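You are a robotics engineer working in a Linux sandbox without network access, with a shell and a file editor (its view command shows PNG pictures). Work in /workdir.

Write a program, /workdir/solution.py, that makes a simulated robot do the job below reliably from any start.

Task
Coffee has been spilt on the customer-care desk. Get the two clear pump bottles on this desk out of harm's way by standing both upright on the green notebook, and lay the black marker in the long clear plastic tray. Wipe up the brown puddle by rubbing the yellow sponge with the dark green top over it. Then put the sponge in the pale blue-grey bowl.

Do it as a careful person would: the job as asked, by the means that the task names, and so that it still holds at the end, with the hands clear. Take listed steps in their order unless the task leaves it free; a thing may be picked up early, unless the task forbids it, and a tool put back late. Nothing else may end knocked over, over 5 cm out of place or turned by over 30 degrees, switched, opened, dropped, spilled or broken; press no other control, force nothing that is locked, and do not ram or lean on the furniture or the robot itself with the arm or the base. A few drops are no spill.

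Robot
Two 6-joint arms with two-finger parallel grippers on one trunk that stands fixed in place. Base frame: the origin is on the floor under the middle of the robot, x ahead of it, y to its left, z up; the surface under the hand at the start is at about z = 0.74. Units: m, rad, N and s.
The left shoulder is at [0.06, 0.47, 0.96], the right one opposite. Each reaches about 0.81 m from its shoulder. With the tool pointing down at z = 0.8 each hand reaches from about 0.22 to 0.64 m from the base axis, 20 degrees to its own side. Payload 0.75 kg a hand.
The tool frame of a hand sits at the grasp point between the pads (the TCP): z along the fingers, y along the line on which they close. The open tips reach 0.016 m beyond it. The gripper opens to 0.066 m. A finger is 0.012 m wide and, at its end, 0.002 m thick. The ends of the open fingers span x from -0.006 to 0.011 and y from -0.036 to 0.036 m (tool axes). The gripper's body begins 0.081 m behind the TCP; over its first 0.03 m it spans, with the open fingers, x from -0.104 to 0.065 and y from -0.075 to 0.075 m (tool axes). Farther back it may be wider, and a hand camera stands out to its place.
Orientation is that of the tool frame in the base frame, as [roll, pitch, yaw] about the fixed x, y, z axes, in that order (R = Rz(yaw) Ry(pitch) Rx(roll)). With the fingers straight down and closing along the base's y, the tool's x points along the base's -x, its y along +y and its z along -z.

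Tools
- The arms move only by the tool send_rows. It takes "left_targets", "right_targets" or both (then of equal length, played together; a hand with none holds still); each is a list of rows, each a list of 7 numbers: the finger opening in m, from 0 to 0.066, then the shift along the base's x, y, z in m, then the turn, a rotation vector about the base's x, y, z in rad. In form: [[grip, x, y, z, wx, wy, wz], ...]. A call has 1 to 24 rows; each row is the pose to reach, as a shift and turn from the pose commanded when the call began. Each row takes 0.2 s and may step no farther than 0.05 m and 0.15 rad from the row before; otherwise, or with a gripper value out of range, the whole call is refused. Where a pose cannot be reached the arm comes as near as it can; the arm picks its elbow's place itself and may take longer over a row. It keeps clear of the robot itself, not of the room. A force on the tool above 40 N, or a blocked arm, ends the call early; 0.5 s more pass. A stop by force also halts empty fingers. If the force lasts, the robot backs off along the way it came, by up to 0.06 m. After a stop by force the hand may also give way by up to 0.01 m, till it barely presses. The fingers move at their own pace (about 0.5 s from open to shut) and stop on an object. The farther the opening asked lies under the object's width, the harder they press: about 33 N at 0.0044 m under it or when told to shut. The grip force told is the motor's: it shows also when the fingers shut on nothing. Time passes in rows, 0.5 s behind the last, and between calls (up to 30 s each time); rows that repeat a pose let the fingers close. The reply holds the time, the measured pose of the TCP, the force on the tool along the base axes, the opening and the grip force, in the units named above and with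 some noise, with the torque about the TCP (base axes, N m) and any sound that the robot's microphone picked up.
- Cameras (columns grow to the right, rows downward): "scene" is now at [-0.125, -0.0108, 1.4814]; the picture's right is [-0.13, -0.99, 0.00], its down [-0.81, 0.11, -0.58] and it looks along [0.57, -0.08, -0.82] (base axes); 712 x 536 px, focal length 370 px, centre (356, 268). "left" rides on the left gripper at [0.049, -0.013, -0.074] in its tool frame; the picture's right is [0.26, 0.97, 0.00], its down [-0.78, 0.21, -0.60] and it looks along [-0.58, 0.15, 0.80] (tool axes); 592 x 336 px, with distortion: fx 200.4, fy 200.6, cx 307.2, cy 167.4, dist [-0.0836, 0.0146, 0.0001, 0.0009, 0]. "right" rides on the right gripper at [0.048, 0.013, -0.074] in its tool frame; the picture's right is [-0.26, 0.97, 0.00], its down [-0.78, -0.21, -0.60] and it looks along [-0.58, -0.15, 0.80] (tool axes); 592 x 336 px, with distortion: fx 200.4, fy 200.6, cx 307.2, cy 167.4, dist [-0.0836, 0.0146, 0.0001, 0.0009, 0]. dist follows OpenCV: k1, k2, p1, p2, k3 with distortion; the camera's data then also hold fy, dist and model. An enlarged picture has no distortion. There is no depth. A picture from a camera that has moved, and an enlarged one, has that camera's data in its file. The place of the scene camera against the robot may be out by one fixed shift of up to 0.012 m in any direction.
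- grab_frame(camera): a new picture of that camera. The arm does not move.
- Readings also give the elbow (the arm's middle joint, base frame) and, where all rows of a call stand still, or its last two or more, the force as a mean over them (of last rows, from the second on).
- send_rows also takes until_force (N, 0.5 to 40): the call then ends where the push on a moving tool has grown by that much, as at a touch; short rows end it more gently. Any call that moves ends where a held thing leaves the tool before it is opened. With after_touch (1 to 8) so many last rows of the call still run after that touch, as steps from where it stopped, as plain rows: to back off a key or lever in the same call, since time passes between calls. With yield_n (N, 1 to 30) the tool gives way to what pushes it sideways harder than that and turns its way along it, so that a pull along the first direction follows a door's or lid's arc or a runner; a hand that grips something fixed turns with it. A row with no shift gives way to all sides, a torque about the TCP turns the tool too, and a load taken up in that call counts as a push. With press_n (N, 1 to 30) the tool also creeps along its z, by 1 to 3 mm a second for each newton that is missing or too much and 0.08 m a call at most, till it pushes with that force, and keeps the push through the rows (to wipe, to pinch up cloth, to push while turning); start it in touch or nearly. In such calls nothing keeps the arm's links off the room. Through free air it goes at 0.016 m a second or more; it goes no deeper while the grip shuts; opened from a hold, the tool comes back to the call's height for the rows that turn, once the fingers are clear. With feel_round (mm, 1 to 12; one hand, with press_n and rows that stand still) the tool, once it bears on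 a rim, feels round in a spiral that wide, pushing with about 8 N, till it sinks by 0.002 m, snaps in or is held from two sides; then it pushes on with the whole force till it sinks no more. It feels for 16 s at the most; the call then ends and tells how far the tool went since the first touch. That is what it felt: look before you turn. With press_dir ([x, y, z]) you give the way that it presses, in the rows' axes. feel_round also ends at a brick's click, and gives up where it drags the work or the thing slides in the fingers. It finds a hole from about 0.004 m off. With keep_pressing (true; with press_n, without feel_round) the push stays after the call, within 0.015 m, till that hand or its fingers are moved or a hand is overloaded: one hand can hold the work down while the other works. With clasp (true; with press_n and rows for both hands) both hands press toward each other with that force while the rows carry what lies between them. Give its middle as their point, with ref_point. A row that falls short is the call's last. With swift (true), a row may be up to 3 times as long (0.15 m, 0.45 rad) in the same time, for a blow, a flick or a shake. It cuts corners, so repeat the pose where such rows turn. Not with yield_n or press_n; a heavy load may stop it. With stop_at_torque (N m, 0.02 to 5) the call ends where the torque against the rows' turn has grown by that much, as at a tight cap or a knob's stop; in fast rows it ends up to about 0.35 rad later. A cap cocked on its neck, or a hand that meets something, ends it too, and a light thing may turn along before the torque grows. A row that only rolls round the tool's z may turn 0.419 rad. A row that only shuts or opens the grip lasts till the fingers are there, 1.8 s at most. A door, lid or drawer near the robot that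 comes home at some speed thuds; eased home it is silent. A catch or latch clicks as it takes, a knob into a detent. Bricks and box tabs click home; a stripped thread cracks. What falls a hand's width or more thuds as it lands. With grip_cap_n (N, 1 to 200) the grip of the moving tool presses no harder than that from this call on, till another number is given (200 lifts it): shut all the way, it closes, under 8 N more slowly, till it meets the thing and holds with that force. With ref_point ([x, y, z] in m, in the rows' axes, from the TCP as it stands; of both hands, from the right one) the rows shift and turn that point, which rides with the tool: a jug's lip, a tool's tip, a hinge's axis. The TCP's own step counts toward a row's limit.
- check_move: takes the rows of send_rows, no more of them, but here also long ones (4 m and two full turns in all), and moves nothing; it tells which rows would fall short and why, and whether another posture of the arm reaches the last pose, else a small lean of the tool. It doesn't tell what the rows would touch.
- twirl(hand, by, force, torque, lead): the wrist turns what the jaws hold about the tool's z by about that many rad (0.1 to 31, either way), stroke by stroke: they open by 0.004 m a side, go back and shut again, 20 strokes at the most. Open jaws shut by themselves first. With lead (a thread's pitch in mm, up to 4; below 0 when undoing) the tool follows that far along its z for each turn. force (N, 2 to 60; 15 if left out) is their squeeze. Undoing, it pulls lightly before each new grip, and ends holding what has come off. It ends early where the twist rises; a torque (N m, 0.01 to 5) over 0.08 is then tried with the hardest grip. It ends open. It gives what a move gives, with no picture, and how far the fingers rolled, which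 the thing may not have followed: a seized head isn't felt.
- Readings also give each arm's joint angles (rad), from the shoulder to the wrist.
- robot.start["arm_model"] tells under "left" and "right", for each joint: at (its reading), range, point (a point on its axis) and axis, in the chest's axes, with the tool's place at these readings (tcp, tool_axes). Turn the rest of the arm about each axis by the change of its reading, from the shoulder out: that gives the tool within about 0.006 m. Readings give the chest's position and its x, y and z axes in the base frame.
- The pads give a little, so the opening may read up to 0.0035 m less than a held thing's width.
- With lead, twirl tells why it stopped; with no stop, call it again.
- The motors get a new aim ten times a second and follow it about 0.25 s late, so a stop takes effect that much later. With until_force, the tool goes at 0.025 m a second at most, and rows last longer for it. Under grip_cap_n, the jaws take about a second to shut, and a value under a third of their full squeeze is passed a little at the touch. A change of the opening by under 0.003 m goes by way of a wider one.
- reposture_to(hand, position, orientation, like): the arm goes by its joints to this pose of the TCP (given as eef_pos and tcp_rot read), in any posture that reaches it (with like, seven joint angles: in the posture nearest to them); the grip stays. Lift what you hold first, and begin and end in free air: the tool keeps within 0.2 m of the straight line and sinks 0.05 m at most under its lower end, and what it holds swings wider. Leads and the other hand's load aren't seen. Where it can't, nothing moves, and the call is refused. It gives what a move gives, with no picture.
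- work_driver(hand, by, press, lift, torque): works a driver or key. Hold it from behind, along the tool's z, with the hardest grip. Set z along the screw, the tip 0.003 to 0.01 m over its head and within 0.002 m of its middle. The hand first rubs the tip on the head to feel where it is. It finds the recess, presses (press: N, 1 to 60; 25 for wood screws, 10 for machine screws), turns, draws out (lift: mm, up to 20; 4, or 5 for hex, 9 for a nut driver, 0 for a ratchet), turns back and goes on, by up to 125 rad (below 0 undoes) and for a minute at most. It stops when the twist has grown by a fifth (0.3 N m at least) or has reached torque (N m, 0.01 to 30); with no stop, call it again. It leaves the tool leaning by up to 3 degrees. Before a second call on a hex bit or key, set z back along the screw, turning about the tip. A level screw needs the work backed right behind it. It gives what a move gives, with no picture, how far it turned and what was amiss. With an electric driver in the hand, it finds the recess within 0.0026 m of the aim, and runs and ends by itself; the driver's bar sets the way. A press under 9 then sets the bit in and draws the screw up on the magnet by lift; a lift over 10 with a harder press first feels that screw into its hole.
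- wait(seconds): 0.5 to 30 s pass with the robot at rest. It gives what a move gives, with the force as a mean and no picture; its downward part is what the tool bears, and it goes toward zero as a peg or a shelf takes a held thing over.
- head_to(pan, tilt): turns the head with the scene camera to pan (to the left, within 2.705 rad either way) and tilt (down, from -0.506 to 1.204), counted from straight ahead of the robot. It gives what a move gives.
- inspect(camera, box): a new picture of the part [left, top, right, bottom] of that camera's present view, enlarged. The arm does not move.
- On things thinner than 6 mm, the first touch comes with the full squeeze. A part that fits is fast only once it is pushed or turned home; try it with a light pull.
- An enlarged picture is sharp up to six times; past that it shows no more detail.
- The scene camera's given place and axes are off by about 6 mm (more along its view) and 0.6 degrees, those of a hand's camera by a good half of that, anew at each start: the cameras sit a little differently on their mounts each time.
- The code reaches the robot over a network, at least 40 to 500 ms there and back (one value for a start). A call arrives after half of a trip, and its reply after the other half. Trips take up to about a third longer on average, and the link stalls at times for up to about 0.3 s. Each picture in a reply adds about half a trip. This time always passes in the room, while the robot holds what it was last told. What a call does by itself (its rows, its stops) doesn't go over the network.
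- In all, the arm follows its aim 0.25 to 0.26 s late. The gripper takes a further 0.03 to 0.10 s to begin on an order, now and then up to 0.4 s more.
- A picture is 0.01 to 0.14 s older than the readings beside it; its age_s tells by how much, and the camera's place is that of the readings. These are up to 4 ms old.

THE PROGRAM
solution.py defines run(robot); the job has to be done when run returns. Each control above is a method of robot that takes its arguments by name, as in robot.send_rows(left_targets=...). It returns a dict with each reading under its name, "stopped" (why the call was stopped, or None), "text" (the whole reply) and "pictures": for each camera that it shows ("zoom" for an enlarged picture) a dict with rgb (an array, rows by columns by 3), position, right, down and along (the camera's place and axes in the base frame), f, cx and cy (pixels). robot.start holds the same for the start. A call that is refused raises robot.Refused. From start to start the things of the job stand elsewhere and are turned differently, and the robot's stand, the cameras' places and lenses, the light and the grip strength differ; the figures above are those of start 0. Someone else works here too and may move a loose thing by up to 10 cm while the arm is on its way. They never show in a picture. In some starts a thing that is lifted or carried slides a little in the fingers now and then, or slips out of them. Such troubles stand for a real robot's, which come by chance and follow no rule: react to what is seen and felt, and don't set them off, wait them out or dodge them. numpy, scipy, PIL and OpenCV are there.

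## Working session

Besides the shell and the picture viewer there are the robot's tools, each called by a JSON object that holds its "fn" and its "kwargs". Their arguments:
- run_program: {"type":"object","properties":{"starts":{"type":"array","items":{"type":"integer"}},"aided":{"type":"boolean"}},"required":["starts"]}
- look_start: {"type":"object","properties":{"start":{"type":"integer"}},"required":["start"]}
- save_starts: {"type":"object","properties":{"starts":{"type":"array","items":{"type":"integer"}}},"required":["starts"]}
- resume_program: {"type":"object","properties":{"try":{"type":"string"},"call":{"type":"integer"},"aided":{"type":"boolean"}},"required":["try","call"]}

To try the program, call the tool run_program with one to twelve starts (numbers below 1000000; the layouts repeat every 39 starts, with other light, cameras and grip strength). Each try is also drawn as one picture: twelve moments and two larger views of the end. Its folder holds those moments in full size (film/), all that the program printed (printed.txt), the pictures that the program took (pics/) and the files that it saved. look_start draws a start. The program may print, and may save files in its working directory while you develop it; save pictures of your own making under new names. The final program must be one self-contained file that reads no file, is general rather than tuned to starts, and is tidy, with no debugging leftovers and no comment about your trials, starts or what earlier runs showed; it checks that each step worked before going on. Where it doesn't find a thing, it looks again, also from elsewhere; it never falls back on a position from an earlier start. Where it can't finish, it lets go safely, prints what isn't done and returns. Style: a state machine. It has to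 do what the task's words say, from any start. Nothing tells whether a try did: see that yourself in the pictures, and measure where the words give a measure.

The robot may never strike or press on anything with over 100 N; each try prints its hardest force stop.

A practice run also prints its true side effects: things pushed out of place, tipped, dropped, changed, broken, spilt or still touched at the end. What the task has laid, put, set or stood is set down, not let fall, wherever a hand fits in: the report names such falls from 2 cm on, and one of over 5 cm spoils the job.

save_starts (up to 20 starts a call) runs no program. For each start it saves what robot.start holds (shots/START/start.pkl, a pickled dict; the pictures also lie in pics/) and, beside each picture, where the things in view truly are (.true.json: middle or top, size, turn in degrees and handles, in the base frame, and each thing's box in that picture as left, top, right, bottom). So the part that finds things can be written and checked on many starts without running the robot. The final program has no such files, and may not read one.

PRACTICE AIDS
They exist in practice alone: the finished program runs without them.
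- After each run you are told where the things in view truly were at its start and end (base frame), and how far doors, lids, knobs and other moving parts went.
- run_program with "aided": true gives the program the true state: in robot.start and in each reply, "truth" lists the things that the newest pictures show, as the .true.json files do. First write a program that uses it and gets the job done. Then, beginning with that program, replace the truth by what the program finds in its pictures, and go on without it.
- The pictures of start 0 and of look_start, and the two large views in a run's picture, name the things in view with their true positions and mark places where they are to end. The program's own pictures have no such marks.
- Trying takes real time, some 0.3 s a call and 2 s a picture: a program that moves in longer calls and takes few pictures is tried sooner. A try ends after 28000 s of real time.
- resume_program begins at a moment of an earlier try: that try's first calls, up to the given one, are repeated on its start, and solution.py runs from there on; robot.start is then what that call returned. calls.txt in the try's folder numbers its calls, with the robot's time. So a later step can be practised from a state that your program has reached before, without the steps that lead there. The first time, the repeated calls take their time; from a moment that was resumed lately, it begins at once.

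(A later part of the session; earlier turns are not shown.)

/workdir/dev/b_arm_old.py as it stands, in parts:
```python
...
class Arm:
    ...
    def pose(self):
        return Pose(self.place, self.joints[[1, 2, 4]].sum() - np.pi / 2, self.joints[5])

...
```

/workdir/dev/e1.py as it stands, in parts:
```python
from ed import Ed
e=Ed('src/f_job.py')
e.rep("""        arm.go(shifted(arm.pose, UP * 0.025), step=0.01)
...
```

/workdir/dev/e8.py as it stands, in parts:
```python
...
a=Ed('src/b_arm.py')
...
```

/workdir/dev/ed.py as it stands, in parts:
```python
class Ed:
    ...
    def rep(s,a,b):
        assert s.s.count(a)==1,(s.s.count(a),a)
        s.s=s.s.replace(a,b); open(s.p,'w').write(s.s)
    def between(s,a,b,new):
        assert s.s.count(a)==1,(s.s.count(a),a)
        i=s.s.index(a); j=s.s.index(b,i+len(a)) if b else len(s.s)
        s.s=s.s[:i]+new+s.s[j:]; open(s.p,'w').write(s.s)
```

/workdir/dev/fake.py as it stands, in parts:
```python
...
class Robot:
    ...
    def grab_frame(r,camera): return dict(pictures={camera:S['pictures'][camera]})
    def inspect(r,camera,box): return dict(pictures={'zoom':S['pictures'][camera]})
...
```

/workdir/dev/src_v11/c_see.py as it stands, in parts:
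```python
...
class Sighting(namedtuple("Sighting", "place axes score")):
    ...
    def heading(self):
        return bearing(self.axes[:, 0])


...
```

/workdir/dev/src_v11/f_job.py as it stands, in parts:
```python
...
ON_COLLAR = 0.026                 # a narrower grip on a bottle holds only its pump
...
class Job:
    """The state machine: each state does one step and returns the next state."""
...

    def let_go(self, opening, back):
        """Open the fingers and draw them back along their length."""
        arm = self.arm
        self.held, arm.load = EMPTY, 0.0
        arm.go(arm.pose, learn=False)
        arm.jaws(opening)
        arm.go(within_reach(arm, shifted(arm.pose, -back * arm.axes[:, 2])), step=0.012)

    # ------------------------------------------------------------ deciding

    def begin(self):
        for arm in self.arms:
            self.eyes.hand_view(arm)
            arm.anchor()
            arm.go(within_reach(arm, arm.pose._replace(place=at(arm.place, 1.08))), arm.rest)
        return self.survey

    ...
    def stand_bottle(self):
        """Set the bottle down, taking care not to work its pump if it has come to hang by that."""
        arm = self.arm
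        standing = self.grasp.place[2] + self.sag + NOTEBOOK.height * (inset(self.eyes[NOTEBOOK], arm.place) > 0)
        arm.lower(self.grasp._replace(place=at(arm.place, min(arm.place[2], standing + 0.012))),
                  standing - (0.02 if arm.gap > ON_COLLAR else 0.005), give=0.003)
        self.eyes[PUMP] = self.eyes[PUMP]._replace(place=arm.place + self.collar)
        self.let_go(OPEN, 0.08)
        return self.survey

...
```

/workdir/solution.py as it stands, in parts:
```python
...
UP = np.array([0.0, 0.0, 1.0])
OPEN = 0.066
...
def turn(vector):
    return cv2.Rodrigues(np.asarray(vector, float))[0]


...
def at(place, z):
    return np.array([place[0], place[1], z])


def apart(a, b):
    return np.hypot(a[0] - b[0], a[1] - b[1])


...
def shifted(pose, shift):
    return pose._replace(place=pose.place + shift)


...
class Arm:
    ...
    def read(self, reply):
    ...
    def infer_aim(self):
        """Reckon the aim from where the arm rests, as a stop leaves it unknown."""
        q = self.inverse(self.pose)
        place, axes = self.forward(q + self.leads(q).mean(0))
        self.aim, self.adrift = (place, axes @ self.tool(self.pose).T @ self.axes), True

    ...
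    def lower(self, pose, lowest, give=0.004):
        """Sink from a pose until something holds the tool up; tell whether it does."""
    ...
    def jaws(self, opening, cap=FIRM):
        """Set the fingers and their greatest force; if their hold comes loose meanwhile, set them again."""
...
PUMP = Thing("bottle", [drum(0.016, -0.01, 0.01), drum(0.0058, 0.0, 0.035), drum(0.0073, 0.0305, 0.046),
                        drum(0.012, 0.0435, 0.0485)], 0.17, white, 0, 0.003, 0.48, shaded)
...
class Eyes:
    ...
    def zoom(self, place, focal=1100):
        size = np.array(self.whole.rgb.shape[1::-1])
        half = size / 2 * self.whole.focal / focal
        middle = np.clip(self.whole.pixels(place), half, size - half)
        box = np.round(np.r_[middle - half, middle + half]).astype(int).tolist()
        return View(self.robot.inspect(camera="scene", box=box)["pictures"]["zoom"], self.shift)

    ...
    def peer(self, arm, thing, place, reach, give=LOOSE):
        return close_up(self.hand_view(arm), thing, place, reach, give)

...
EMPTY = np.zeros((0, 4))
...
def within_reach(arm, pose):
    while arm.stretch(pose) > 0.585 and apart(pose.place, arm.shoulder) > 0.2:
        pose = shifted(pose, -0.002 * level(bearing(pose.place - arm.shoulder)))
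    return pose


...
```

View /workdir/dev/a.png

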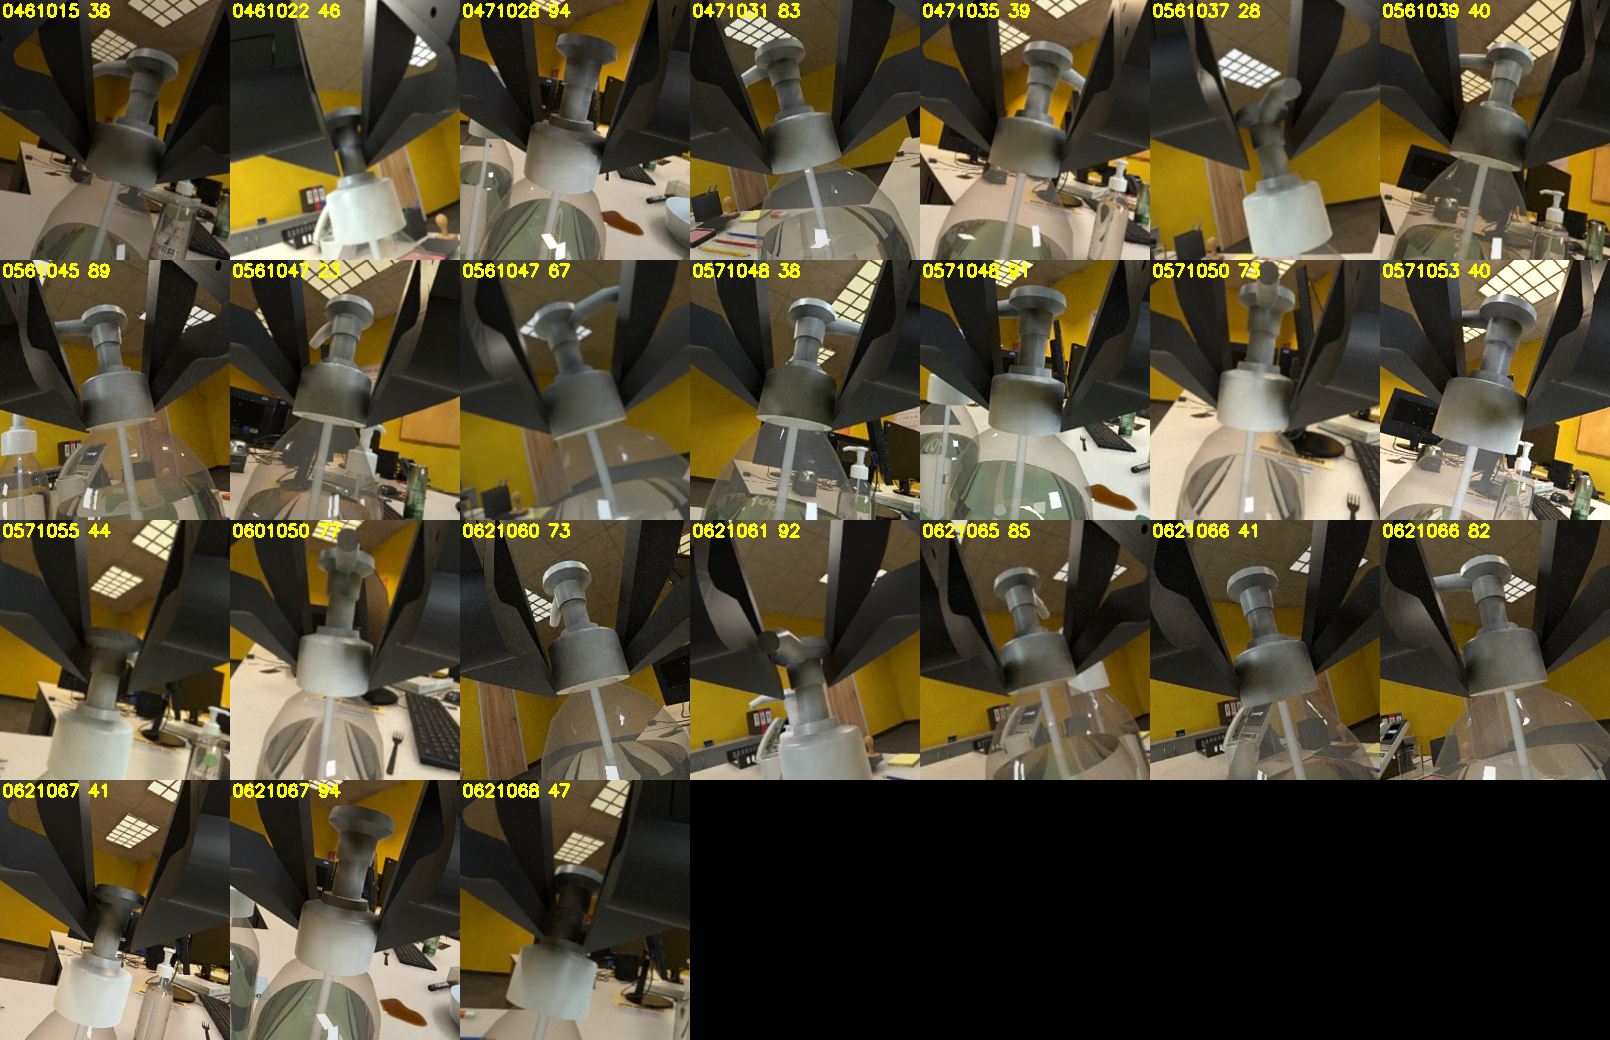

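```bash
cd /workdir/dev; python - <<'EOF'
from ed import Ed
e=Ed('src/f_job.py')
e.between('    def let_go(self, opening, back):','    # ------------------------------------------------------------ deciding','''    def let_go(self, opening, back, duck=0.0):
        """Open the fingers, duck under whatever rests on them and draw them back along their length."""
        arm = self.arm
        self.held, arm.load = EMPTY, 0.0
        arm.go(arm.pose, learn=False)
        arm.jaws(opening)
        if duck > 0.003:
            arm.go(shifted(arm.pose, -UP * duck), step=0.004, learn=False)
        arm.go(within_reach(arm, shifted(arm.pose, -back * arm.axes[:, 2])), step=0.012)

''')
e.rep('self.let_go(OPEN, 0.08)','self.let_go(OPEN, 0.08, duck=self.sag)')
EOF
cat > probe_rel.py <<'EOF'

def run(robot):
    job = Job(robot)
    arm = job.arm = min(job.arms, key=lambda a: a.gap)
    def shot(tag):
        r = robot.inspect(camera="scene", box=[130, 230, 330, 380])
        t = [t for t in r.get("truth", []) if t["name"].endswith("bottle") and apart(t["centre"], arm.place) < 0.12]
        print(tag, arm.place.round(4), arm.gap, arm.squeeze, [(x["centre"], x.get("tilt"), x.get("turn")) for x in t])
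        robot.grab_frame(camera=arm.side)
    seen = job.eyes.peer(arm, PUMP, arm.place - UP * 0.035, (0.009, 0.009, 0.018))
    sag = arm.place[2] - 0.004 - seen.place[2]
    print("sag", sag, seen.score)
    go = arm.go
    def spy(*a, **k):
        shot("go"); go(*a, **k)
    arm.load = 3.0
    arm.infer_aim()
    arm.go = spy
    job.let_go(OPEN, 0.08, duck=sag)
    shot("end")
EOF
cat src/*.py probe_rel.py > ../solution.py
cat > t51.py <<'EOF'
import cv2,glob,numpy as np,sys
rows=[]
for r in sys.argv[1:]:
    d=glob.glob(f'/workdir/runs/{r}*')[0]
    k=lambda f:int(f.split('/')[-1].split('_')[0])
    z=sorted(glob.glob(d+'/pics/*zoom.png'),key=k)[-4:]
    l=sorted(glob.glob(d+'/pics/*left.png')+glob.glob(d+'/pics/*right.png'),key=k)[-4:]
    rows+=[np.hstack([cv2.resize(cv2.imread(f)[:450,:500],(300,270)) for f in z]+[cv2.resize(cv2.imread(f)[::-1,::-1][30:330,140:440],(180,270)) for f in l])]
cv2.imwrite('a.png',np.vstack(rows))
EOF
for r in 062_start1067:41 057_start1055:44 062_start1061:92 046_start1022:46; do echo $r; n=${r#*:}; sed -n "$n,$((n+14))p" ../runs/${r%:*}/calls.txt | tr '\n' ';'; echo; done
```

```text
062_start1067:41
41 75.7 s grab_frame;42 76.0 s inspect;43 78.2 s send_rows;44 80.0 s send_rows;45 81.8 s send_rows;46 83.4 s send_rows;47 85.1 s send_rows;48 86.3 s send_rows;49 89.1 s send_rows;50 94.2 s send_rows;51 94.3 s inspect;52 94.5 s inspect;53 102.7 s send_rows;54 102.8 s inspect;55 103.3 s inspect;
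057_start1055:44
44 79.6 s grab_frame;45 79.8 s inspect;46 81.8 s send_rows;47 83.3 s send_rows;48 85.1 s send_rows;49 86.8 s send_rows;50 88.3 s send_rows;51 89.8 s send_rows;52 92.0 s send_rows;53 94.8 s send_rows;54 99.8 s send_rows;55 99.8 s inspect;56 99.9 s inspect;57 108.2 s send_rows;58 108.3 s inspect;
062_start1061:92
92 143.9 s grab_frame;93 144.1 s inspect;94 146.4 s send_rows;95 148.0 s send_rows;96 149.6 s send_rows;97 151.3 s send_rows;98 152.9 s send_rows;99 154.6 s send_rows;100 156.0 s send_rows;101 158.8 s send_rows;102 164.3 s send_rows;103 165.4 s send_rows;104 165.5 s inspect;105 165.7 s inspect;106 174.8 s send_rows;
046_start1022:46
46 80.7 s grab_frame;47 81.0 s inspect;48 83.5 s send_rows;49 85.1 s send_rows;50 86.8 s send_rows;51 88.5 s send_rows;52 90.2 s send_rows;53 91.7 s send_rows;54 94.6 s send_rows;55 100.2 s send_rows;56 101.0 s send_rows;57 101.2 s inspect;58 101.5 s inspect;59 109.7 s send_rows;60 109.9 s inspect;
```

{"fn": "resume_program", "kwargs": {"try": "062_start1068", "call": 54, "aided": true}}

```text
start 1068: the program ran to its end; ended at 122 s after 13 calls; force stops 0; side effects: sponge was laid on the spill, not wiped over it; picture: runs/064_start1068/film.png
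truly, at the start (base frame, m): front sanitizer bottle middle [0.547, 0.059, 0.835], turned 172.0 degrees; notebook middle [0.331, 0.297, 0.746], turned -51.0 degrees; back sanitizer bottle middle [0.576, -0.034, 0.831], turned 124.0 degrees; marker middle [0.48, -0.233, 0.749], turned -180.0 degrees; acrylic pen tray top [0.402, -0.33, 0.743], turned 180.0 degrees; sponge middle [0.281, 0.074, 0.756]; plastic bowl middle [0.322, -0.164, 0.768], turned 88.0 degrees; front sanitizer bottle pump middle [0.55, 0.061, 0.95], slid to -0.0 (shut 0.0, open 0.013); back sanitizer bottle pump middle [0.573, -0.031, 0.942], slid to -0.0 (shut 0.0, open 0.013); extension card middle [0.56, 0.26, 0.74], turned -94.0 degrees; acrylic pen tray middle [0.402, -0.33, 0.764], turned 180.0 degrees; marker cap middle [0.479, -0.281, 0.75], turned -180.0 degrees
truly, at the end (base frame, m): front sanitizer bottle middle [0.379, 0.342, 0.848], turned 147.0 degrees; notebook middle [0.331, 0.297, 0.746], turned -51.0 degrees; back sanitizer bottle middle [0.576, -0.034, 0.831], turned 124.0 degrees; marker middle [0.48, -0.233, 0.749], turned -180.0 degrees; acrylic pen tray top [0.402, -0.33, 0.743], turned 180.0 degrees; sponge middle [0.281, 0.074, 0.756]; plastic bowl middle [0.322, -0.164, 0.768], turned 88.0 degrees; front sanitizer bottle pump middle [0.383, 0.343, 0.963], slid to -0.0 (shut 0.0, open 0.013); extension card middle [0.56, 0.26, 0.74], turned -94.0 degrees; ticket card middle [0.57, 0.42, 0.74], turned -87.0 degrees; acrylic pen tray middle [0.402, -0.33, 0.764], turned 180.0 degrees; pencil middle [0.68, 0.408, 0.743], turned 180.0 degrees; marker cap middle [0.479, -0.281, 0.75], turned -180.0 degrees
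truly, parts that move: front sanitizer bottle pump slides from 0 (shut) to 13 (open) mm: -0 at the start, -0 to -0 on the way, -0 at the end; back sanitizer bottle pump slides from 0 (shut) to 13 (open) mm: -0 at the start, -0 to -0 on the way, -0 at the end
sag 0.023316235115746542 0.5463231990173553
go [0.3904 0.3334 0.9442] 0.0148 32.9 [([0.367, 0.327, 0.85], 10, None)]
go [0.3903 0.3343 0.944 ] 0.066 0.0 [([0.377, 0.338, 0.849], 3, None)]
go [0.396  0.3335 0.933 ] 0.066 0.0 [([0.379, 0.337, 0.849], 3, None)]
end [0.3294 0.3619 0.9671] 0.066 0.0 [([0.379, 0.342, 0.848], 0, None)]
```

```bash
cd /workdir/dev; cp solution_062.py ../solution.py; python t51.py 064; tail -14 ../runs/064_start1068/calls.txt | tr '\n' ';'; grep -n "duck" src/f_job.py; ls ../runs | tail -3
```

```text
54 108.2 s send_rows;55 108.6 s grab_frame;56 109.2 s inspect;57 109.7 s grab_frame;58 111.7 s send_rows;59 113.0 s send_rows;60 113.3 s inspect;61 113.8 s grab_frame;62 116.9 s send_rows;63 117.2 s inspect;64 117.7 s grab_frame;65 121.0 s send_rows;66 121.5 s inspect;67 122.0 s grab_frame;90:    def let_go(self, opening, back, duck=0.0):
91:        """Open the fingers, duck under whatever rests on them and draw them back along their length."""
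96:        if duck > 0.003:
97:            arm.go(shifted(arm.pose, -UP * duck), step=0.004, learn=False)
288:        self.let_go(OPEN, 0.08, duck=self.sag)
062_start1071
063_start1068
064_start1068
```

View /workdir/dev/a.png

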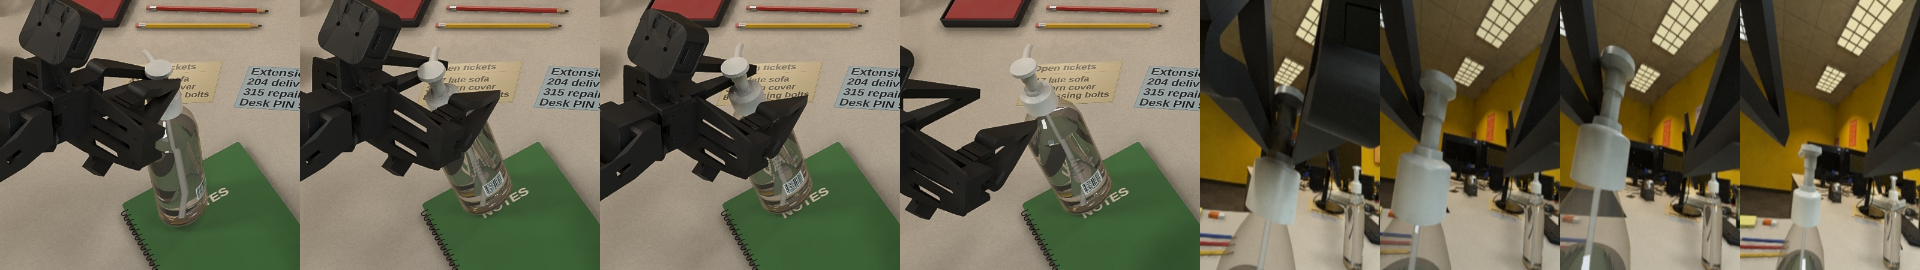

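```bash
cd /workdir/dev; cp src_v11/f_job.py src/f_job.py; python - <<'EOF'
from ed import Ed
e=Ed('src/f_job.py')
e.rep('''        self.let_go(OPEN, 0.08)
        return self.survey
''','''        return self.leave_bottle if arm.gap > ON_COLLAR else self.unhook_bottle

    def unhook_bottle(self):
        """Free a bottle that hung by its pump: duck under the spout, ease open and give way as it rights itself."""
        arm = self.arm
        self.held, arm.load = EMPTY, 0.0
        collar = arm.place + self.collar - UP * self.sag
        arm.go(arm.pose, learn=False)
        arm.jaws(arm.gap + 0.008)
        arm.go(shifted(arm.pose, -UP * 0.009), step=0.004, learn=False)
        for opening in np.linspace(arm.gap, OPEN, 5)[1:]:
            arm.jaws(opening)
        for _ in range(3):
            seen = self.eyes.peer(arm, PUMP, collar, (0.03, 0.03, 0.009))
            aside = (seen.place - arm.place) @ arm.axes[:, 1] if seen else 0.0
            if abs(aside) < 0.008:
                break
            collar = seen.place
            arm.go(shifted(arm.pose, np.clip(aside, -0.012, 0.012) * arm.axes[:, 1]), step=0.004, learn=False)
        arm.go(arm.pose._replace(place=at(arm.place, collar[2] + 0.006)), step=0.004, learn=False)
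        return self.leave_bottle

    def leave_bottle(self):
        self.let_go(OPEN, 0.08)
        return self.survey
''')
EOF
cat > probe_rel.py <<'EOF'

def run(robot):
    job = Job(robot)
    arm = job.arm = min(job.arms, key=lambda a: a.gap)
    def shot(tag):
        r = robot.inspect(camera="scene", box=[130, 230, 330, 380])
        t = [t for t in r.get("truth", []) if t["name"].endswith("bottle") and apart(t["centre"], arm.place) < 0.09]
        print(tag, arm.place.round(4), arm.gap, arm.squeeze, [(x["centre"], x.get("tilt")) for x in t])
    peer = job.eyes.peer
    def spy_peer(*a, **k):
        s = peer(*a, **k)
        print(" peer", s and (((s.place - arm.place) @ turn(UP * arm.heading(arm.pose))).round(4), round(s.score, 2)))
        return s
    job.eyes.peer = spy_peer
    seen = job.eyes.peer(arm, PUMP, arm.place - UP * 0.035, (0.009, 0.009, 0.018))
    job.collar = -UP * 0.004
    job.sag = arm.place[2] - 0.004 - seen.place[2] if seen else 0.03
    go = arm.go
    def spy(*a, **k):
        shot("go"); go(*a, **k)
    arm.go = spy
    job.unhook_bottle()()
    shot("end")
    robot.grab_frame(camera=arm.side)
EOF
cat src/*.py probe_rel.py > ../solution.py; grep -n "def close_up" -A32 src/c_see.py; sed -n 120,137p src/c_see.py; grep -n "LOOSE\|TUMBLING" src/c_see.py
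```

```text
281:def close_up(view, thing, centre, reach, give):
282-    """The best match of a thing near the camera, at any height and tilt, or None."""
283-    image = thing.tint(view)
284-    guesses = scan(view, image, thing, centre, reach) + [Sighting(centre, np.eye(3), 0)] * (not thing.period)
285-    fits = [refine(view, image, thing, guess, give) for guess in guesses]
286-    return max((fit for fit in fits if fit.score > 0.4), key=lambda fit: fit.score, default=None)
287-
288-


# parts: convex pieces about an origin that lies `height` over the desk, x along
# the thing; tint: what sets it off; period: the turn after which it looks the
# same; stride: the step of a search; least: the lowest score of a true match;
# edge: how its outline shows.
Thing = namedtuple("Thing", "name parts height tint period stride least edge", defaults=[plain])
PUMP = Thing("bottle", [drum(0.016, -0.01, 0.01), drum(0.0058, 0.0, 0.035), drum(0.0073, 0.0305, 0.046),
                        drum(0.012, 0.0435, 0.0485)], 0.17, white, 0, 0.003, 0.48, shaded)
NOTEBOOK = Thing("notebook", [slab(0.21, 0.149, -0.011, 0)], 0.012, green, np.pi, 0.012, 0.22)
SPONGE = Thing("sponge", [slab(0.094, 0.0645, -0.006, 0, 0.009)], 0.032, green, np.pi, 0.008, 0.42)
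TIPPED_SPONGE = Thing("sponge", [slab(0.094, 0.064, -0.015, 0.015, 0.009)[:, [0, 2, 1]]], 0.033, spongy,
                      np.pi, 0.01, 0.45)
MARKER = Thing("marker", [rod(0.0087, -0.059, 0.03), rod(0.0102, 0.018, 0.059)], 0.009, black,
               2 * np.pi, 0.005, 0.45)
TRAY = Thing("tray", [slab(0.213, 0.056, 0, 0)], 0.048, light, np.pi, 0.005, 0.6, wire)
BOWL = Thing("bowl", [drum(0.079, 0, 0)], 0.056, pale_blue, 0, 0.01, 0.25)
THINGS = PUMP, NOTEBOOK, MARKER, TRAY, SPONGE, BOWL
242:LOOSE = np.array([0.05, 0.05, 0.01, 0.04, 0.04, 0.5])
243:TUMBLING = np.array([0.05, 0.05, 0.05, 0.5, 0.5, 0.5])
```

{"fn": "resume_program", "kwargs": {"try": "062_start1068", "call": 54, "aided": true}}

```text
start 1068: the program crashed; ended at 112 s after 4 calls; force stops 0; side effects: sanitizer pump is still touched; sponge was laid on the spill, not wiped over it; picture: runs/065_start1068/film.png
truly, at the start (base frame, m): front sanitizer bottle middle [0.547, 0.059, 0.835], turned 172.0 degrees; notebook middle [0.331, 0.297, 0.746], turned -51.0 degrees; back sanitizer bottle middle [0.576, -0.034, 0.831], turned 124.0 degrees; marker middle [0.48, -0.233, 0.749], turned -180.0 degrees; acrylic pen tray top [0.402, -0.33, 0.743], turned 180.0 degrees; sponge middle [0.281, 0.074, 0.756]; plastic bowl middle [0.322, -0.164, 0.768], turned 88.0 degrees; front sanitizer bottle pump middle [0.55, 0.061, 0.95], slid to -0.0 (shut 0.0, open 0.013); back sanitizer bottle pump middle [0.573, -0.031, 0.942], slid to -0.0 (shut 0.0, open 0.013); extension card middle [0.56, 0.26, 0.74], turned -94.0 degrees; acrylic pen tray middle [0.402, -0.33, 0.764], turned 180.0 degrees; marker cap middle [0.479, -0.281, 0.75], turned -180.0 degrees
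truly, at the end (base frame, m): front sanitizer bottle middle [0.368, 0.335, 0.85], turned 165.0 degrees; notebook middle [0.331, 0.297, 0.746], turned -51.0 degrees; back sanitizer bottle middle [0.576, -0.034, 0.831], turned 124.0 degrees; marker middle [0.48, -0.233, 0.749], turned -180.0 degrees; acrylic pen tray top [0.402, -0.33, 0.743], turned 180.0 degrees; sponge middle [0.281, 0.074, 0.756]; plastic bowl middle [0.322, -0.164, 0.768], turned 88.0 degrees; front sanitizer bottle pump middle [0.375, 0.325, 0.964], slid to -0.0 (shut 0.0, open 0.013); extension card middle [0.56, 0.26, 0.74], turned -94.0 degrees; ticket card middle [0.57, 0.42, 0.74], turned -87.0 degrees; pencil middle [0.68, 0.408, 0.743], turned 180.0 degrees; acrylic pen tray middle [0.402, -0.33, 0.764], turned 180.0 degrees; back sanitizer bottle pump middle [0.573, -0.031, 0.942], slid to -0.0 (shut 0.0, open 0.013); pencil middle [0.716, 0.404, 0.743], turned 178.0 degrees; marker cap middle [0.479, -0.281, 0.75], turned -180.0 degrees; pencil middle [0.751, 0.4, 0.743], turned 175.0 degrees
truly, parts that move: front sanitizer bottle pump slides from 0 (shut) to 13 (open) mm: -0 at the start, -0 to -0 on the way, -0 at the end; back sanitizer bottle pump slides from 0 (shut) to 13 (open) mm: -0 at the start, -0 to -0 on the way, -0 at the end
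 peer (array([ 0.0015,  0.0023, -0.0276]), np.float64(0.56))
go [0.3904 0.3334 0.9442] 0.0148 32.9 [([0.367, 0.327, 0.85], 10)]
Traceback (most recent call last):
  File "solution.py", line 1488, in run
    job.unhook_bottle()()
    ~~~~~~~~~~~~~~~~~^^
  File "solution.py", line 1237, in unhook_bottle
    arm.jaws(arm.gap + 0.008)
    ~~~~~~~~^^^^^^^^^^^^^^^^^
  File "solution.py", line 265, in jaws
    return self.play([self.aim] * 2, grip_cap_n=cap)
           ~~~~~~~~~^^^^^^^^^^^^^^^^^^^^^^^^^^^^^^^^
  File "solution.py", line 197, in play
    reply = self.robot.send_rows(**{f"{self.side}_targets": rows}, **options)
Refused: 0.07400000000000001 is not a number from 0 to 0.066
```

```bash
cd /workdir/dev; sed -i 's/    job.collar = -UP \* 0.004/    job.collar, arm.grip = -UP * 0.004, 0.0/' probe_rel.py; cat src/*.py probe_rel.py > ../solution.py
```

```text
(no output)
```

{"fn": "resume_program", "kwargs": {"try": "062_start1068", "call": 54, "aided": true}}

```text
start 1068: the program ran to its end; ended at 144 s after 28 calls; force stops 0; side effects: sponge was laid on the spill, not wiped over it; picture: runs/066_start1068/film.png
truly, at the start (base frame, m): front sanitizer bottle middle [0.547, 0.059, 0.835], turned 172.0 degrees; notebook middle [0.331, 0.297, 0.746], turned -51.0 degrees; back sanitizer bottle middle [0.576, -0.034, 0.831], turned 124.0 degrees; marker middle [0.48, -0.233, 0.749], turned -180.0 degrees; acrylic pen tray top [0.402, -0.33, 0.743], turned 180.0 degrees; sponge middle [0.281, 0.074, 0.756]; plastic bowl middle [0.322, -0.164, 0.768], turned 88.0 degrees; front sanitizer bottle pump middle [0.55, 0.061, 0.95], slid to -0.0 (shut 0.0, open 0.013); back sanitizer bottle pump middle [0.573, -0.031, 0.942],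 slid to -0.0 (shut 0.0, open 0.013); extension card middle [0.56, 0.26, 0.74], turned -94.0 degrees; acrylic pen tray middle [0.402, -0.33, 0.764], turned 180.0 degrees; marker cap middle [0.479, -0.281, 0.75], turned -180.0 degrees
truly, at the end (base frame, m): front sanitizer bottle middle [0.374, 0.351, 0.848], turned 155.0 degrees; notebook middle [0.331, 0.297, 0.746], turned -51.0 degrees; back sanitizer bottle middle [0.576, -0.034, 0.831], turned 124.0 degrees; marker middle [0.48, -0.233, 0.749], turned -180.0 degrees; acrylic pen tray top [0.402, -0.33, 0.743], turned 180.0 degrees; sponge middle [0.281, 0.074, 0.756]; plastic bowl middle [0.322, -0.164, 0.768], turned 88.0 degrees; front sanitizer bottle pump middle [0.378, 0.352, 0.963], slid to -0.0 (shut 0.0, open 0.013); ticket card middle [0.57, 0.42, 0.74], turned -87.0 degrees; extension card middle [0.56, 0.26, 0.74], turned -94.0 degrees; acrylic pen tray middle [0.402, -0.33, 0.764], turned 180.0 degrees; pencil middle [0.68, 0.408, 0.743], turned 180.0 degrees; marker cap middle [0.479, -0.281, 0.75], turned -180.0 degrees; pencil middle [0.716, 0.404, 0.743], turned 178.0 degrees
truly, parts that move: front sanitizer bottle pump slides from 0 (shut) to 13 (open) mm: -0 at the start, -0 to -0 on the way, -0 at the end; back sanitizer bottle pump slides from 0 (shut) to 13 (open) mm: -0 at the start, -0 to -0 on the way, -0 at the end
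 peer (array([ 0.0013,  0.0022, -0.0273]), np.float64(0.55))
go [0.3904 0.3334 0.9442] 0.0148 32.9 [([0.367, 0.327, 0.85], 10)]
go [0.3906 0.3337 0.9444] 0.0228 0.2 [([0.365, 0.328, 0.85], 9)]
 peer (array([-0.0173,  0.0118, -0.0198]), np.float64(0.77))
go [0.3911 0.3335 0.937 ] 0.066 0.2 [([0.363, 0.334, 0.849], 5)]
 peer (array([-0.0184,  0.0129, -0.0223]), np.float64(0.75))
go [0.3967 0.3449 0.9392] 0.066 0.1 [([0.367, 0.341, 0.849], 3)]
 peer (array([-0.0191,  0.0138, -0.0231]), np.float64(0.69))
go [0.4017 0.3564 0.9395] 0.0658 0.0 [([0.37, 0.348, 0.848], 2)]
go [0.406  0.3689 0.9406] 0.066 0.0 [([0.374, 0.351, 0.848], 0)]
go [0.4079 0.3677 0.9263] 0.066 0.1 [([0.374, 0.351, 0.848], 0)]
go [0.4079 0.3685 0.9259] 0.066 0.1 [([0.374, 0.351, 0.848], 0)]
end [0.3405 0.3889 0.9615] 0.066 0.0 [([0.374, 0.351, 0.848], 0)]
```

```bash
cd /workdir/dev; cp solution_062.py ../solution.py; python - <<'EOF'
import cv2,glob,numpy as np
d=glob.glob('/workdir/runs/066*')[0]
k=lambda f:int(f.split('/')[-1].split('_')[0])
z=sorted(glob.glob(d+'/pics/*zoom.png'),key=k)
l=sorted(glob.glob(d+'/pics/*left.png'),key=k)
print(len(z),len(l))
Z=[cv2.resize(cv2.imread(f)[40:400,130:400],(390,520),interpolation=cv2.INTER_CUBIC) for f in z[1:6]]
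L=[cv2.resize(cv2.imread(f)[::-1,::-1][30:290,170:365],(390,520),interpolation=cv2.INTER_CUBIC) for f in l[:5]]
cv2.imwrite('a.png',(np.vstack([np.hstack(Z),np.hstack(L)])/255.)**.7*255)
EOF
```

```text
9 5[ WARN:0@0.302] global loadsave.cpp:1063 imwrite_ Unsupported depth image for selected encoder is fallbacked to CV_8U.
```

View /workdir/dev/a.png

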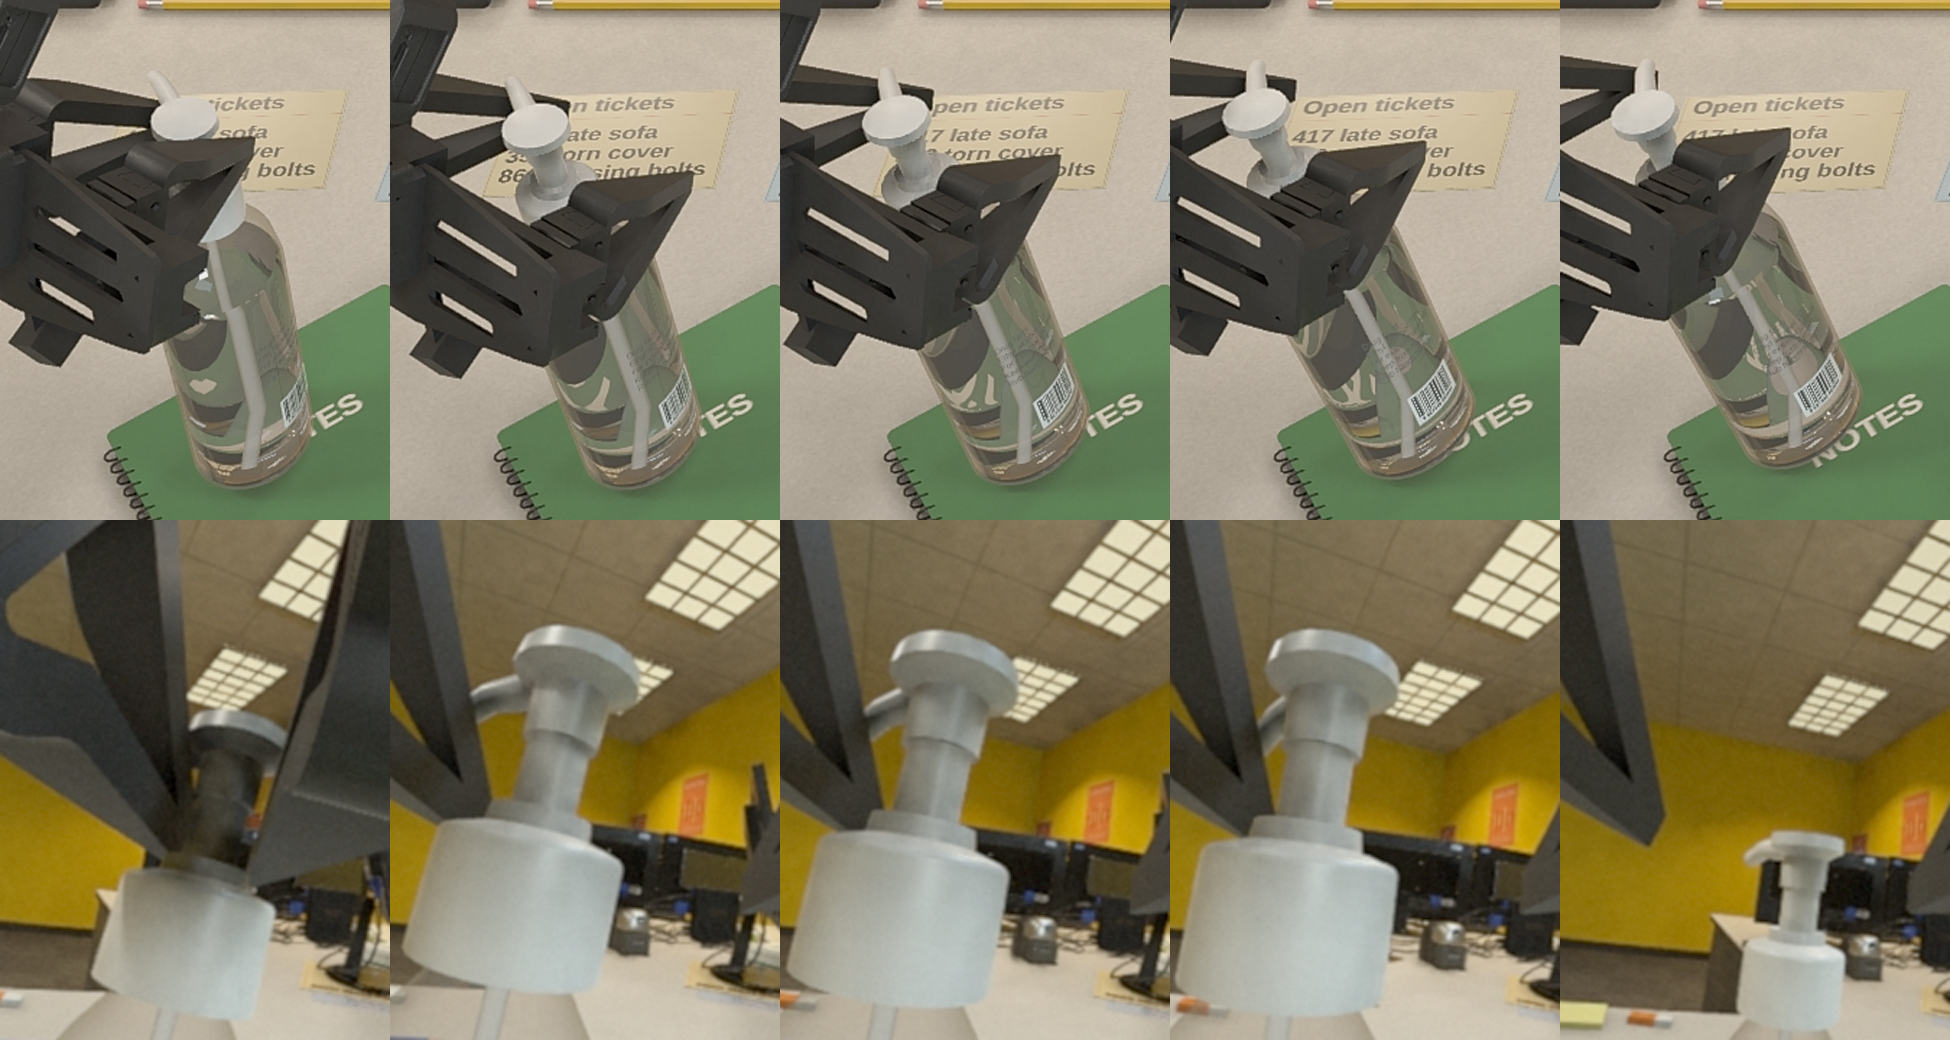

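```bash
cd /workdir/dev; python - <<'EOF'
from ed import Ed
e=Ed('src/f_job.py')
e.between('    def unhook_bottle(self):','    def leave_bottle(self):','''    def unhook_bottle(self):
        """Free a bottle that hung by its pump: ease open, sink clear of the spout and give way as it rights itself."""
        arm = self.arm
        self.held, arm.load = EMPTY, 0.0
        height = arm.place[2] - self.sag
        arm.go(arm.pose, learn=False)
        for opening in np.linspace(0.03, OPEN, 4):
            arm.jaws(opening)
            arm.lower(arm.pose, height, give=0.003)
        for _ in range(4):
            seen = self.eyes.peer(arm, PUMP, at(arm.place, height) + self.collar, (0.03, 0.03, 0.009))
            aside = (seen.place - arm.place) @ arm.axes[:, 1] if seen else 0.0
            if abs(aside) < 0.009:
                break
            arm.go(shifted(arm.pose, np.clip(aside, -0.012, 0.012) * arm.axes[:, 1]), step=0.004, learn=False)
            arm.lower(arm.pose, height, give=0.003)
        return self.leave_bottle

''')
s=open('probe_rel.py').read()
s=s.replace('''    go = arm.go
    def spy(*a, **k):
        shot("go"); go(*a, **k)
    arm.go = spy
''','''    lower = arm.lower
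    def spy(*a, **k):
        h = lower(*a, **k); shot("lower %s" % h)
    arm.lower = spy
    shot("start")
''')
open('probe_rel.py','w').write(s)
EOF
cat src/*.py probe_rel.py > ../solution.py
```

```text
(no output)
```

{"fn": "resume_program", "kwargs": {"try": "062_start1068", "call": 54, "aided": true}}

```text
start 1068: the program ran to its end; ended at 168 s after 40 calls; force stops 0; side effects: sponge was laid on the spill, not wiped over it; picture: runs/067_start1068/film.png
truly, at the start (base frame, m): front sanitizer bottle middle [0.547, 0.059, 0.835], turned 172.0 degrees; notebook middle [0.331, 0.297, 0.746], turned -51.0 degrees; back sanitizer bottle middle [0.576, -0.034, 0.831], turned 124.0 degrees; marker middle [0.48, -0.233, 0.749], turned -180.0 degrees; acrylic pen tray top [0.402, -0.33, 0.743], turned 180.0 degrees; sponge middle [0.281, 0.074, 0.756]; plastic bowl middle [0.322, -0.164, 0.768], turned 88.0 degrees; front sanitizer bottle pump middle [0.55, 0.061, 0.95], slid to -0.0 (shut 0.0, open 0.013); back sanitizer bottle pump middle [0.573, -0.031, 0.942], slid to -0.0 (shut 0.0, open 0.013); extension card middle [0.56, 0.26, 0.74], turned -94.0 degrees; acrylic pen tray middle [0.402, -0.33, 0.764], turned 180.0 degrees; marker cap middle [0.479, -0.281, 0.75], turned -180.0 degrees
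truly, at the end (base frame, m): front sanitizer bottle middle [0.364, 0.342, 0.848], turned 163.0 degrees; notebook middle [0.331, 0.297, 0.746], turned -51.0 degrees; back sanitizer bottle middle [0.576, -0.034, 0.831], turned 124.0 degrees; marker middle [0.48, -0.233, 0.749], turned -180.0 degrees; acrylic pen tray top [0.402, -0.33, 0.743], turned 180.0 degrees; sponge middle [0.281, 0.074, 0.756]; plastic bowl middle [0.322, -0.164, 0.768], turned 88.0 degrees; front sanitizer bottle pump middle [0.368, 0.344, 0.963], slid to -0.0 (shut 0.0, open 0.013); ticket card middle [0.57, 0.42, 0.74], turned -87.0 degrees; extension card middle [0.56, 0.26, 0.74], turned -94.0 degrees; acrylic pen tray middle [0.402, -0.33, 0.764], turned 180.0 degrees; pencil middle [0.68, 0.408, 0.743], turned 180.0 degrees; marker cap middle [0.479, -0.281, 0.75], turned -180.0 degrees
truly, parts that move: front sanitizer bottle pump slides from 0 (shut) to 13 (open) mm: -0 at the start, -0 to -0 on the way, -0 at the end; back sanitizer bottle pump slides from 0 (shut) to 13 (open) mm: -0 at the start, -0 to -0 on the way, -0 at the end
 peer (array([ 0.0013,  0.0022, -0.0273]), np.float64(0.55))
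start [0.3904 0.3334 0.9442] 0.0148 32.9 [([0.367, 0.327, 0.85], 10)]
lower True [0.3931 0.3341 0.9359] 0.0298 0.0 [([0.364, 0.331, 0.85], 7)]
lower False [0.3929 0.3351 0.9226] 0.0418 0.4 [([0.359, 0.335, 0.849], 4)]
lower True [0.3952 0.3369 0.9242] 0.054 0.3 [([0.363, 0.339, 0.848], 2)]
lower False [0.395  0.3359 0.9219] 0.066 0.1 [([0.364, 0.341, 0.848], 1)]
 peer (array([-0.0023,  0.031 , -0.0073]), np.float64(0.45))
lower False [0.3997 0.3482 0.9209] 0.066 0.1 [([0.364, 0.342, 0.848], 0)]
 peer (array([-0.028 ,  0.0127, -0.0039]), np.float64(0.93))
lower False [0.404  0.3599 0.9218] 0.066 0.0 [([0.364, 0.342, 0.848], 0)]
 peer (array([-0.028 ,  0.0005, -0.0043]), np.float64(0.93))
end [0.3363 0.3815 0.9603] 0.066 0.1 [([0.364, 0.342, 0.848], 0)]
```

{"fn": "resume_program", "kwargs": {"try": "062_start1067", "call": 47, "aided": true}}

```text
start 1067: the program ran to its end; ended at 130 s after 36 calls; force stops 0; side effects: sponge was laid on the spill, not wiped over it; picture: runs/068_start1067/film.png
truly, at the start (base frame, m): front sanitizer bottle middle [0.522, 0.119, 0.835], turned -175.0 degrees; notebook middle [0.31, 0.293, 0.746], turned 84.0 degrees; back sanitizer bottle middle [0.625, 0.074, 0.831], turned -32.0 degrees; marker middle [0.48, -0.183, 0.749], turned -180.0 degrees; acrylic pen tray top [0.403, -0.28, 0.743], turned -180.0 degrees; sponge middle [0.258, 0.06, 0.756]; plastic bowl middle [0.336, -0.114, 0.768], turned -79.0 degrees; front sanitizer bottle pump middle [0.525, 0.122, 0.95], slid to -0.0 (shut 0.0, open 0.013); back sanitizer bottle pump middle [0.629, 0.072, 0.942], slid to -0.0 (shut 0.0, open 0.013); extension card middle [0.56, 0.31, 0.74], turned -94.0 degrees; acrylic pen tray middle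 [0.403, -0.28, 0.764], turned -180.0 degrees; marker cap middle [0.479, -0.23, 0.75], turned -180.0 degrees
truly, at the end (base frame, m): front sanitizer bottle middle [0.374, 0.313, 0.848], turned 173.0 degrees; notebook middle [0.31, 0.293, 0.746], turned 84.0 degrees; back sanitizer bottle middle [0.625, 0.074, 0.831], turned -32.0 degrees; marker middle [0.48, -0.183, 0.749], turned -180.0 degrees; acrylic pen tray top [0.403, -0.28, 0.743], turned -180.0 degrees; sponge middle [0.258, 0.06, 0.756]; plastic bowl middle [0.336, -0.114, 0.768], turned -79.0 degrees; front sanitizer bottle pump middle [0.377, 0.315, 0.963], slid to -0.0 (shut 0.0, open 0.013); extension card middle [0.56, 0.31, 0.74], turned -94.0 degrees; ticket card middle [0.57, 0.47, 0.74], turned -87.0 degrees; acrylic pen tray middle [0.403, -0.28, 0.764], turned -180.0 degrees; back sanitizer bottle pump middle [0.629, 0.072, 0.942], slid to -0.0 (shut 0.0, open 0.013)
truly, parts that move: front sanitizer bottle pump slides from 0 (shut) to 13 (open) mm: -0 at the start, -0 to 0.8 on the way, -0 at the end; back sanitizer bottle pump slides from 0 (shut) to 13 (open) mm: -0 at the start, -0 to -0 on the way, -0 at the end; tab key slides from 0 (shut) to 3 (open) mm: 0 at the start, 0 to 0 on the way, 0 at the end; caps key slides from 0 (shut) to 3 (open) mm: 0 at the start, 0 to 0 on the way, 0 at the end
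 peer (array([ 0.007 ,  0.0029, -0.0338]), np.float64(0.73))
start [0.3617 0.2976 0.9639] 0.0197 32.9 [([0.369, 0.306, 0.849], 2)]
lower True [0.3619 0.2969 0.9572] 0.0298 0.3 [([0.372, 0.309, 0.848], 2)]
lower True [0.3644 0.2963 0.9553] 0.0418 0.0 [([0.374, 0.313, 0.848], 0)]
lower True [0.3652 0.2961 0.9533] 0.0538 0.2 [([0.374, 0.313, 0.848], 0)]
lower False [0.3651 0.2965 0.9334] 0.0658 0.1 [([0.374, 0.313, 0.848], 0)]
 peer (array([ 0.0005,  0.0114, -0.0025]), np.float64(0.82))
lower False [0.3711 0.3058 0.935 ] 0.0658 0.2 [([0.374, 0.313, 0.848], 0)]
 peer (array([-0.0009,  0.0005, -0.0043]), np.float64(0.89))
end [0.3074 0.3377 0.9725] 0.0658 0.0 [([0.374, 0.313, 0.848], 0)]
```

```bash
cd /workdir/dev; python - <<'EOF'
from ed import Ed
e=Ed('src/f_job.py')
e.rep('(0.03, 0.03, 0.009))','(0.036, 0.036, 0.009))')
EOF
cat src/*.py probe_rel.py > ../solution.py
```

```text
(no output)
```

{"fn": "resume_program", "kwargs": {"try": "057_start1055", "call": 51, "aided": true}}

```text
start 1055: the program ran to its end; ended at 129 s after 31 calls; force stops 0; side effects: sponge was laid on the spill, not wiped over it; picture: runs/069_start1055/film.png
truly, at the start (base frame, m): front sanitizer bottle middle [0.546, 0.078, 0.835], turned 77.0 degrees; notebook middle [0.363, 0.242, 0.746], turned 35.0 degrees; back sanitizer bottle middle [0.574, -0.08, 0.831], turned -122.0 degrees; marker middle [0.48, -0.233, 0.749], turned -180.0 degrees; acrylic pen tray top [0.402, -0.33, 0.743], turned 180.0 degrees; sponge middle [0.31, 0.016, 0.756]; plastic bowl middle [0.342, -0.167, 0.768], turned 8.0 degrees; back sanitizer bottle pump middle [0.572, -0.084, 0.942], slid to -0.0 (shut 0.0, open 0.013); front sanitizer bottle pump middle [0.548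, 0.074, 0.95], slid to -0.0 (shut 0.0, open 0.013); acrylic pen tray middle [0.402, -0.33, 0.764], turned 180.0 degrees; marker cap middle [0.479, -0.281, 0.75], turned -180.0 degrees; tick key middle [0.632, -0.27, 0.758], slid to 0.0 (shut 0.0, open 0.003); control key middle [0.591, -0.334, 0.754], slid to 0.0 (shut 0.0, open 0.003); tab key middle [0.625, -0.289, 0.757], slid to 0.0 (shut 0.0, open 0.003); escape key middle [0.644, -0.252, 0.759], slid to 0.0 (shut 0.0, open 0.003); caps key middle [0.616, -0.306, 0.756], slid to 0.0 (shut 0.0, open 0.003)
truly, at the end (base frame, m): front sanitizer bottle middle [0.335, 0.29, 0.848], turned 84.0 degrees; notebook middle [0.363, 0.242, 0.746], turned 35.0 degrees; back sanitizer bottle middle [0.574, -0.08, 0.831], turned -122.0 degrees; marker middle [0.48, -0.233, 0.749], turned -180.0 degrees; acrylic pen tray top [0.402, -0.33, 0.743], turned 180.0 degrees; sponge middle [0.31, 0.016, 0.756]; plastic bowl middle [0.342, -0.167, 0.768], turned 8.0 degrees; front sanitizer bottle pump middle [0.337, 0.287, 0.963], slid to -0.0 (shut 0.0, open 0.013); extension card middle [0.56, 0.26, 0.74], turned -94.0 degrees; ticket card middle [0.57, 0.42, 0.74], turned -87.0 degrees; acrylic pen tray middle [0.402, -0.33, 0.764], turned 180.0 degrees; marker cap middle [0.479, -0.281, 0.75], turned -180.0 degrees
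truly, parts that move: back sanitizer bottle pump slides from 0 (shut) to 13 (open) mm: -0 at the start, -0 to -0 on the way, -0 at the end; front sanitizer bottle pump slides from 0 (shut) to 13 (open) mm: -0 at the start, -0 to 1.5 on the way, -0 at the end; tick key slides from 0 (shut) to 3 (open) mm: 0 at the start, 0 to 0 on the way, 0 at the end; control key slides from 0 (shut) to 3 (open) mm: 0 at the start, 0 to 0 on the way, 0 at the end; tab key slides from 0 (shut) to 3 (open) mm: 0 at the start, 0 to 0 on the way, 0 at the end; escape key slides from 0 (shut) to 3 (open) mm: 0 at the start, 0 to 0 on the way, 0 at the end; caps key slides from 0 (shut) to 3 (open) mm: 0 at the start, 0 to 0 on the way, 0 at the end
 peer (array([-0.0014,  0.001 , -0.0375]), np.float64(0.6))
start [0.3481 0.296  0.9576] 0.0199 31.2 [([0.337, 0.291, 0.848], 1)]
lower True [0.3511 0.2978 0.9431] 0.0297 0.2 [([0.335, 0.29, 0.848], 0)]
lower True [0.351  0.298  0.9414] 0.042 0.2 [([0.335, 0.29, 0.848], 0)]
lower False [0.3512 0.298  0.9262] 0.0539 0.0 [([0.335, 0.29, 0.848], 0)]
lower False [0.3513 0.2983 0.9246] 0.0658 0.0 [([0.335, 0.29, 0.848], 0)]
 peer (array([-0.0074, -0.0038, -0.0026]), np.float64(0.77))
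end [0.2911 0.335  0.9617] 0.0658 0.1 [([0.335, 0.29, 0.848], 0)]
```

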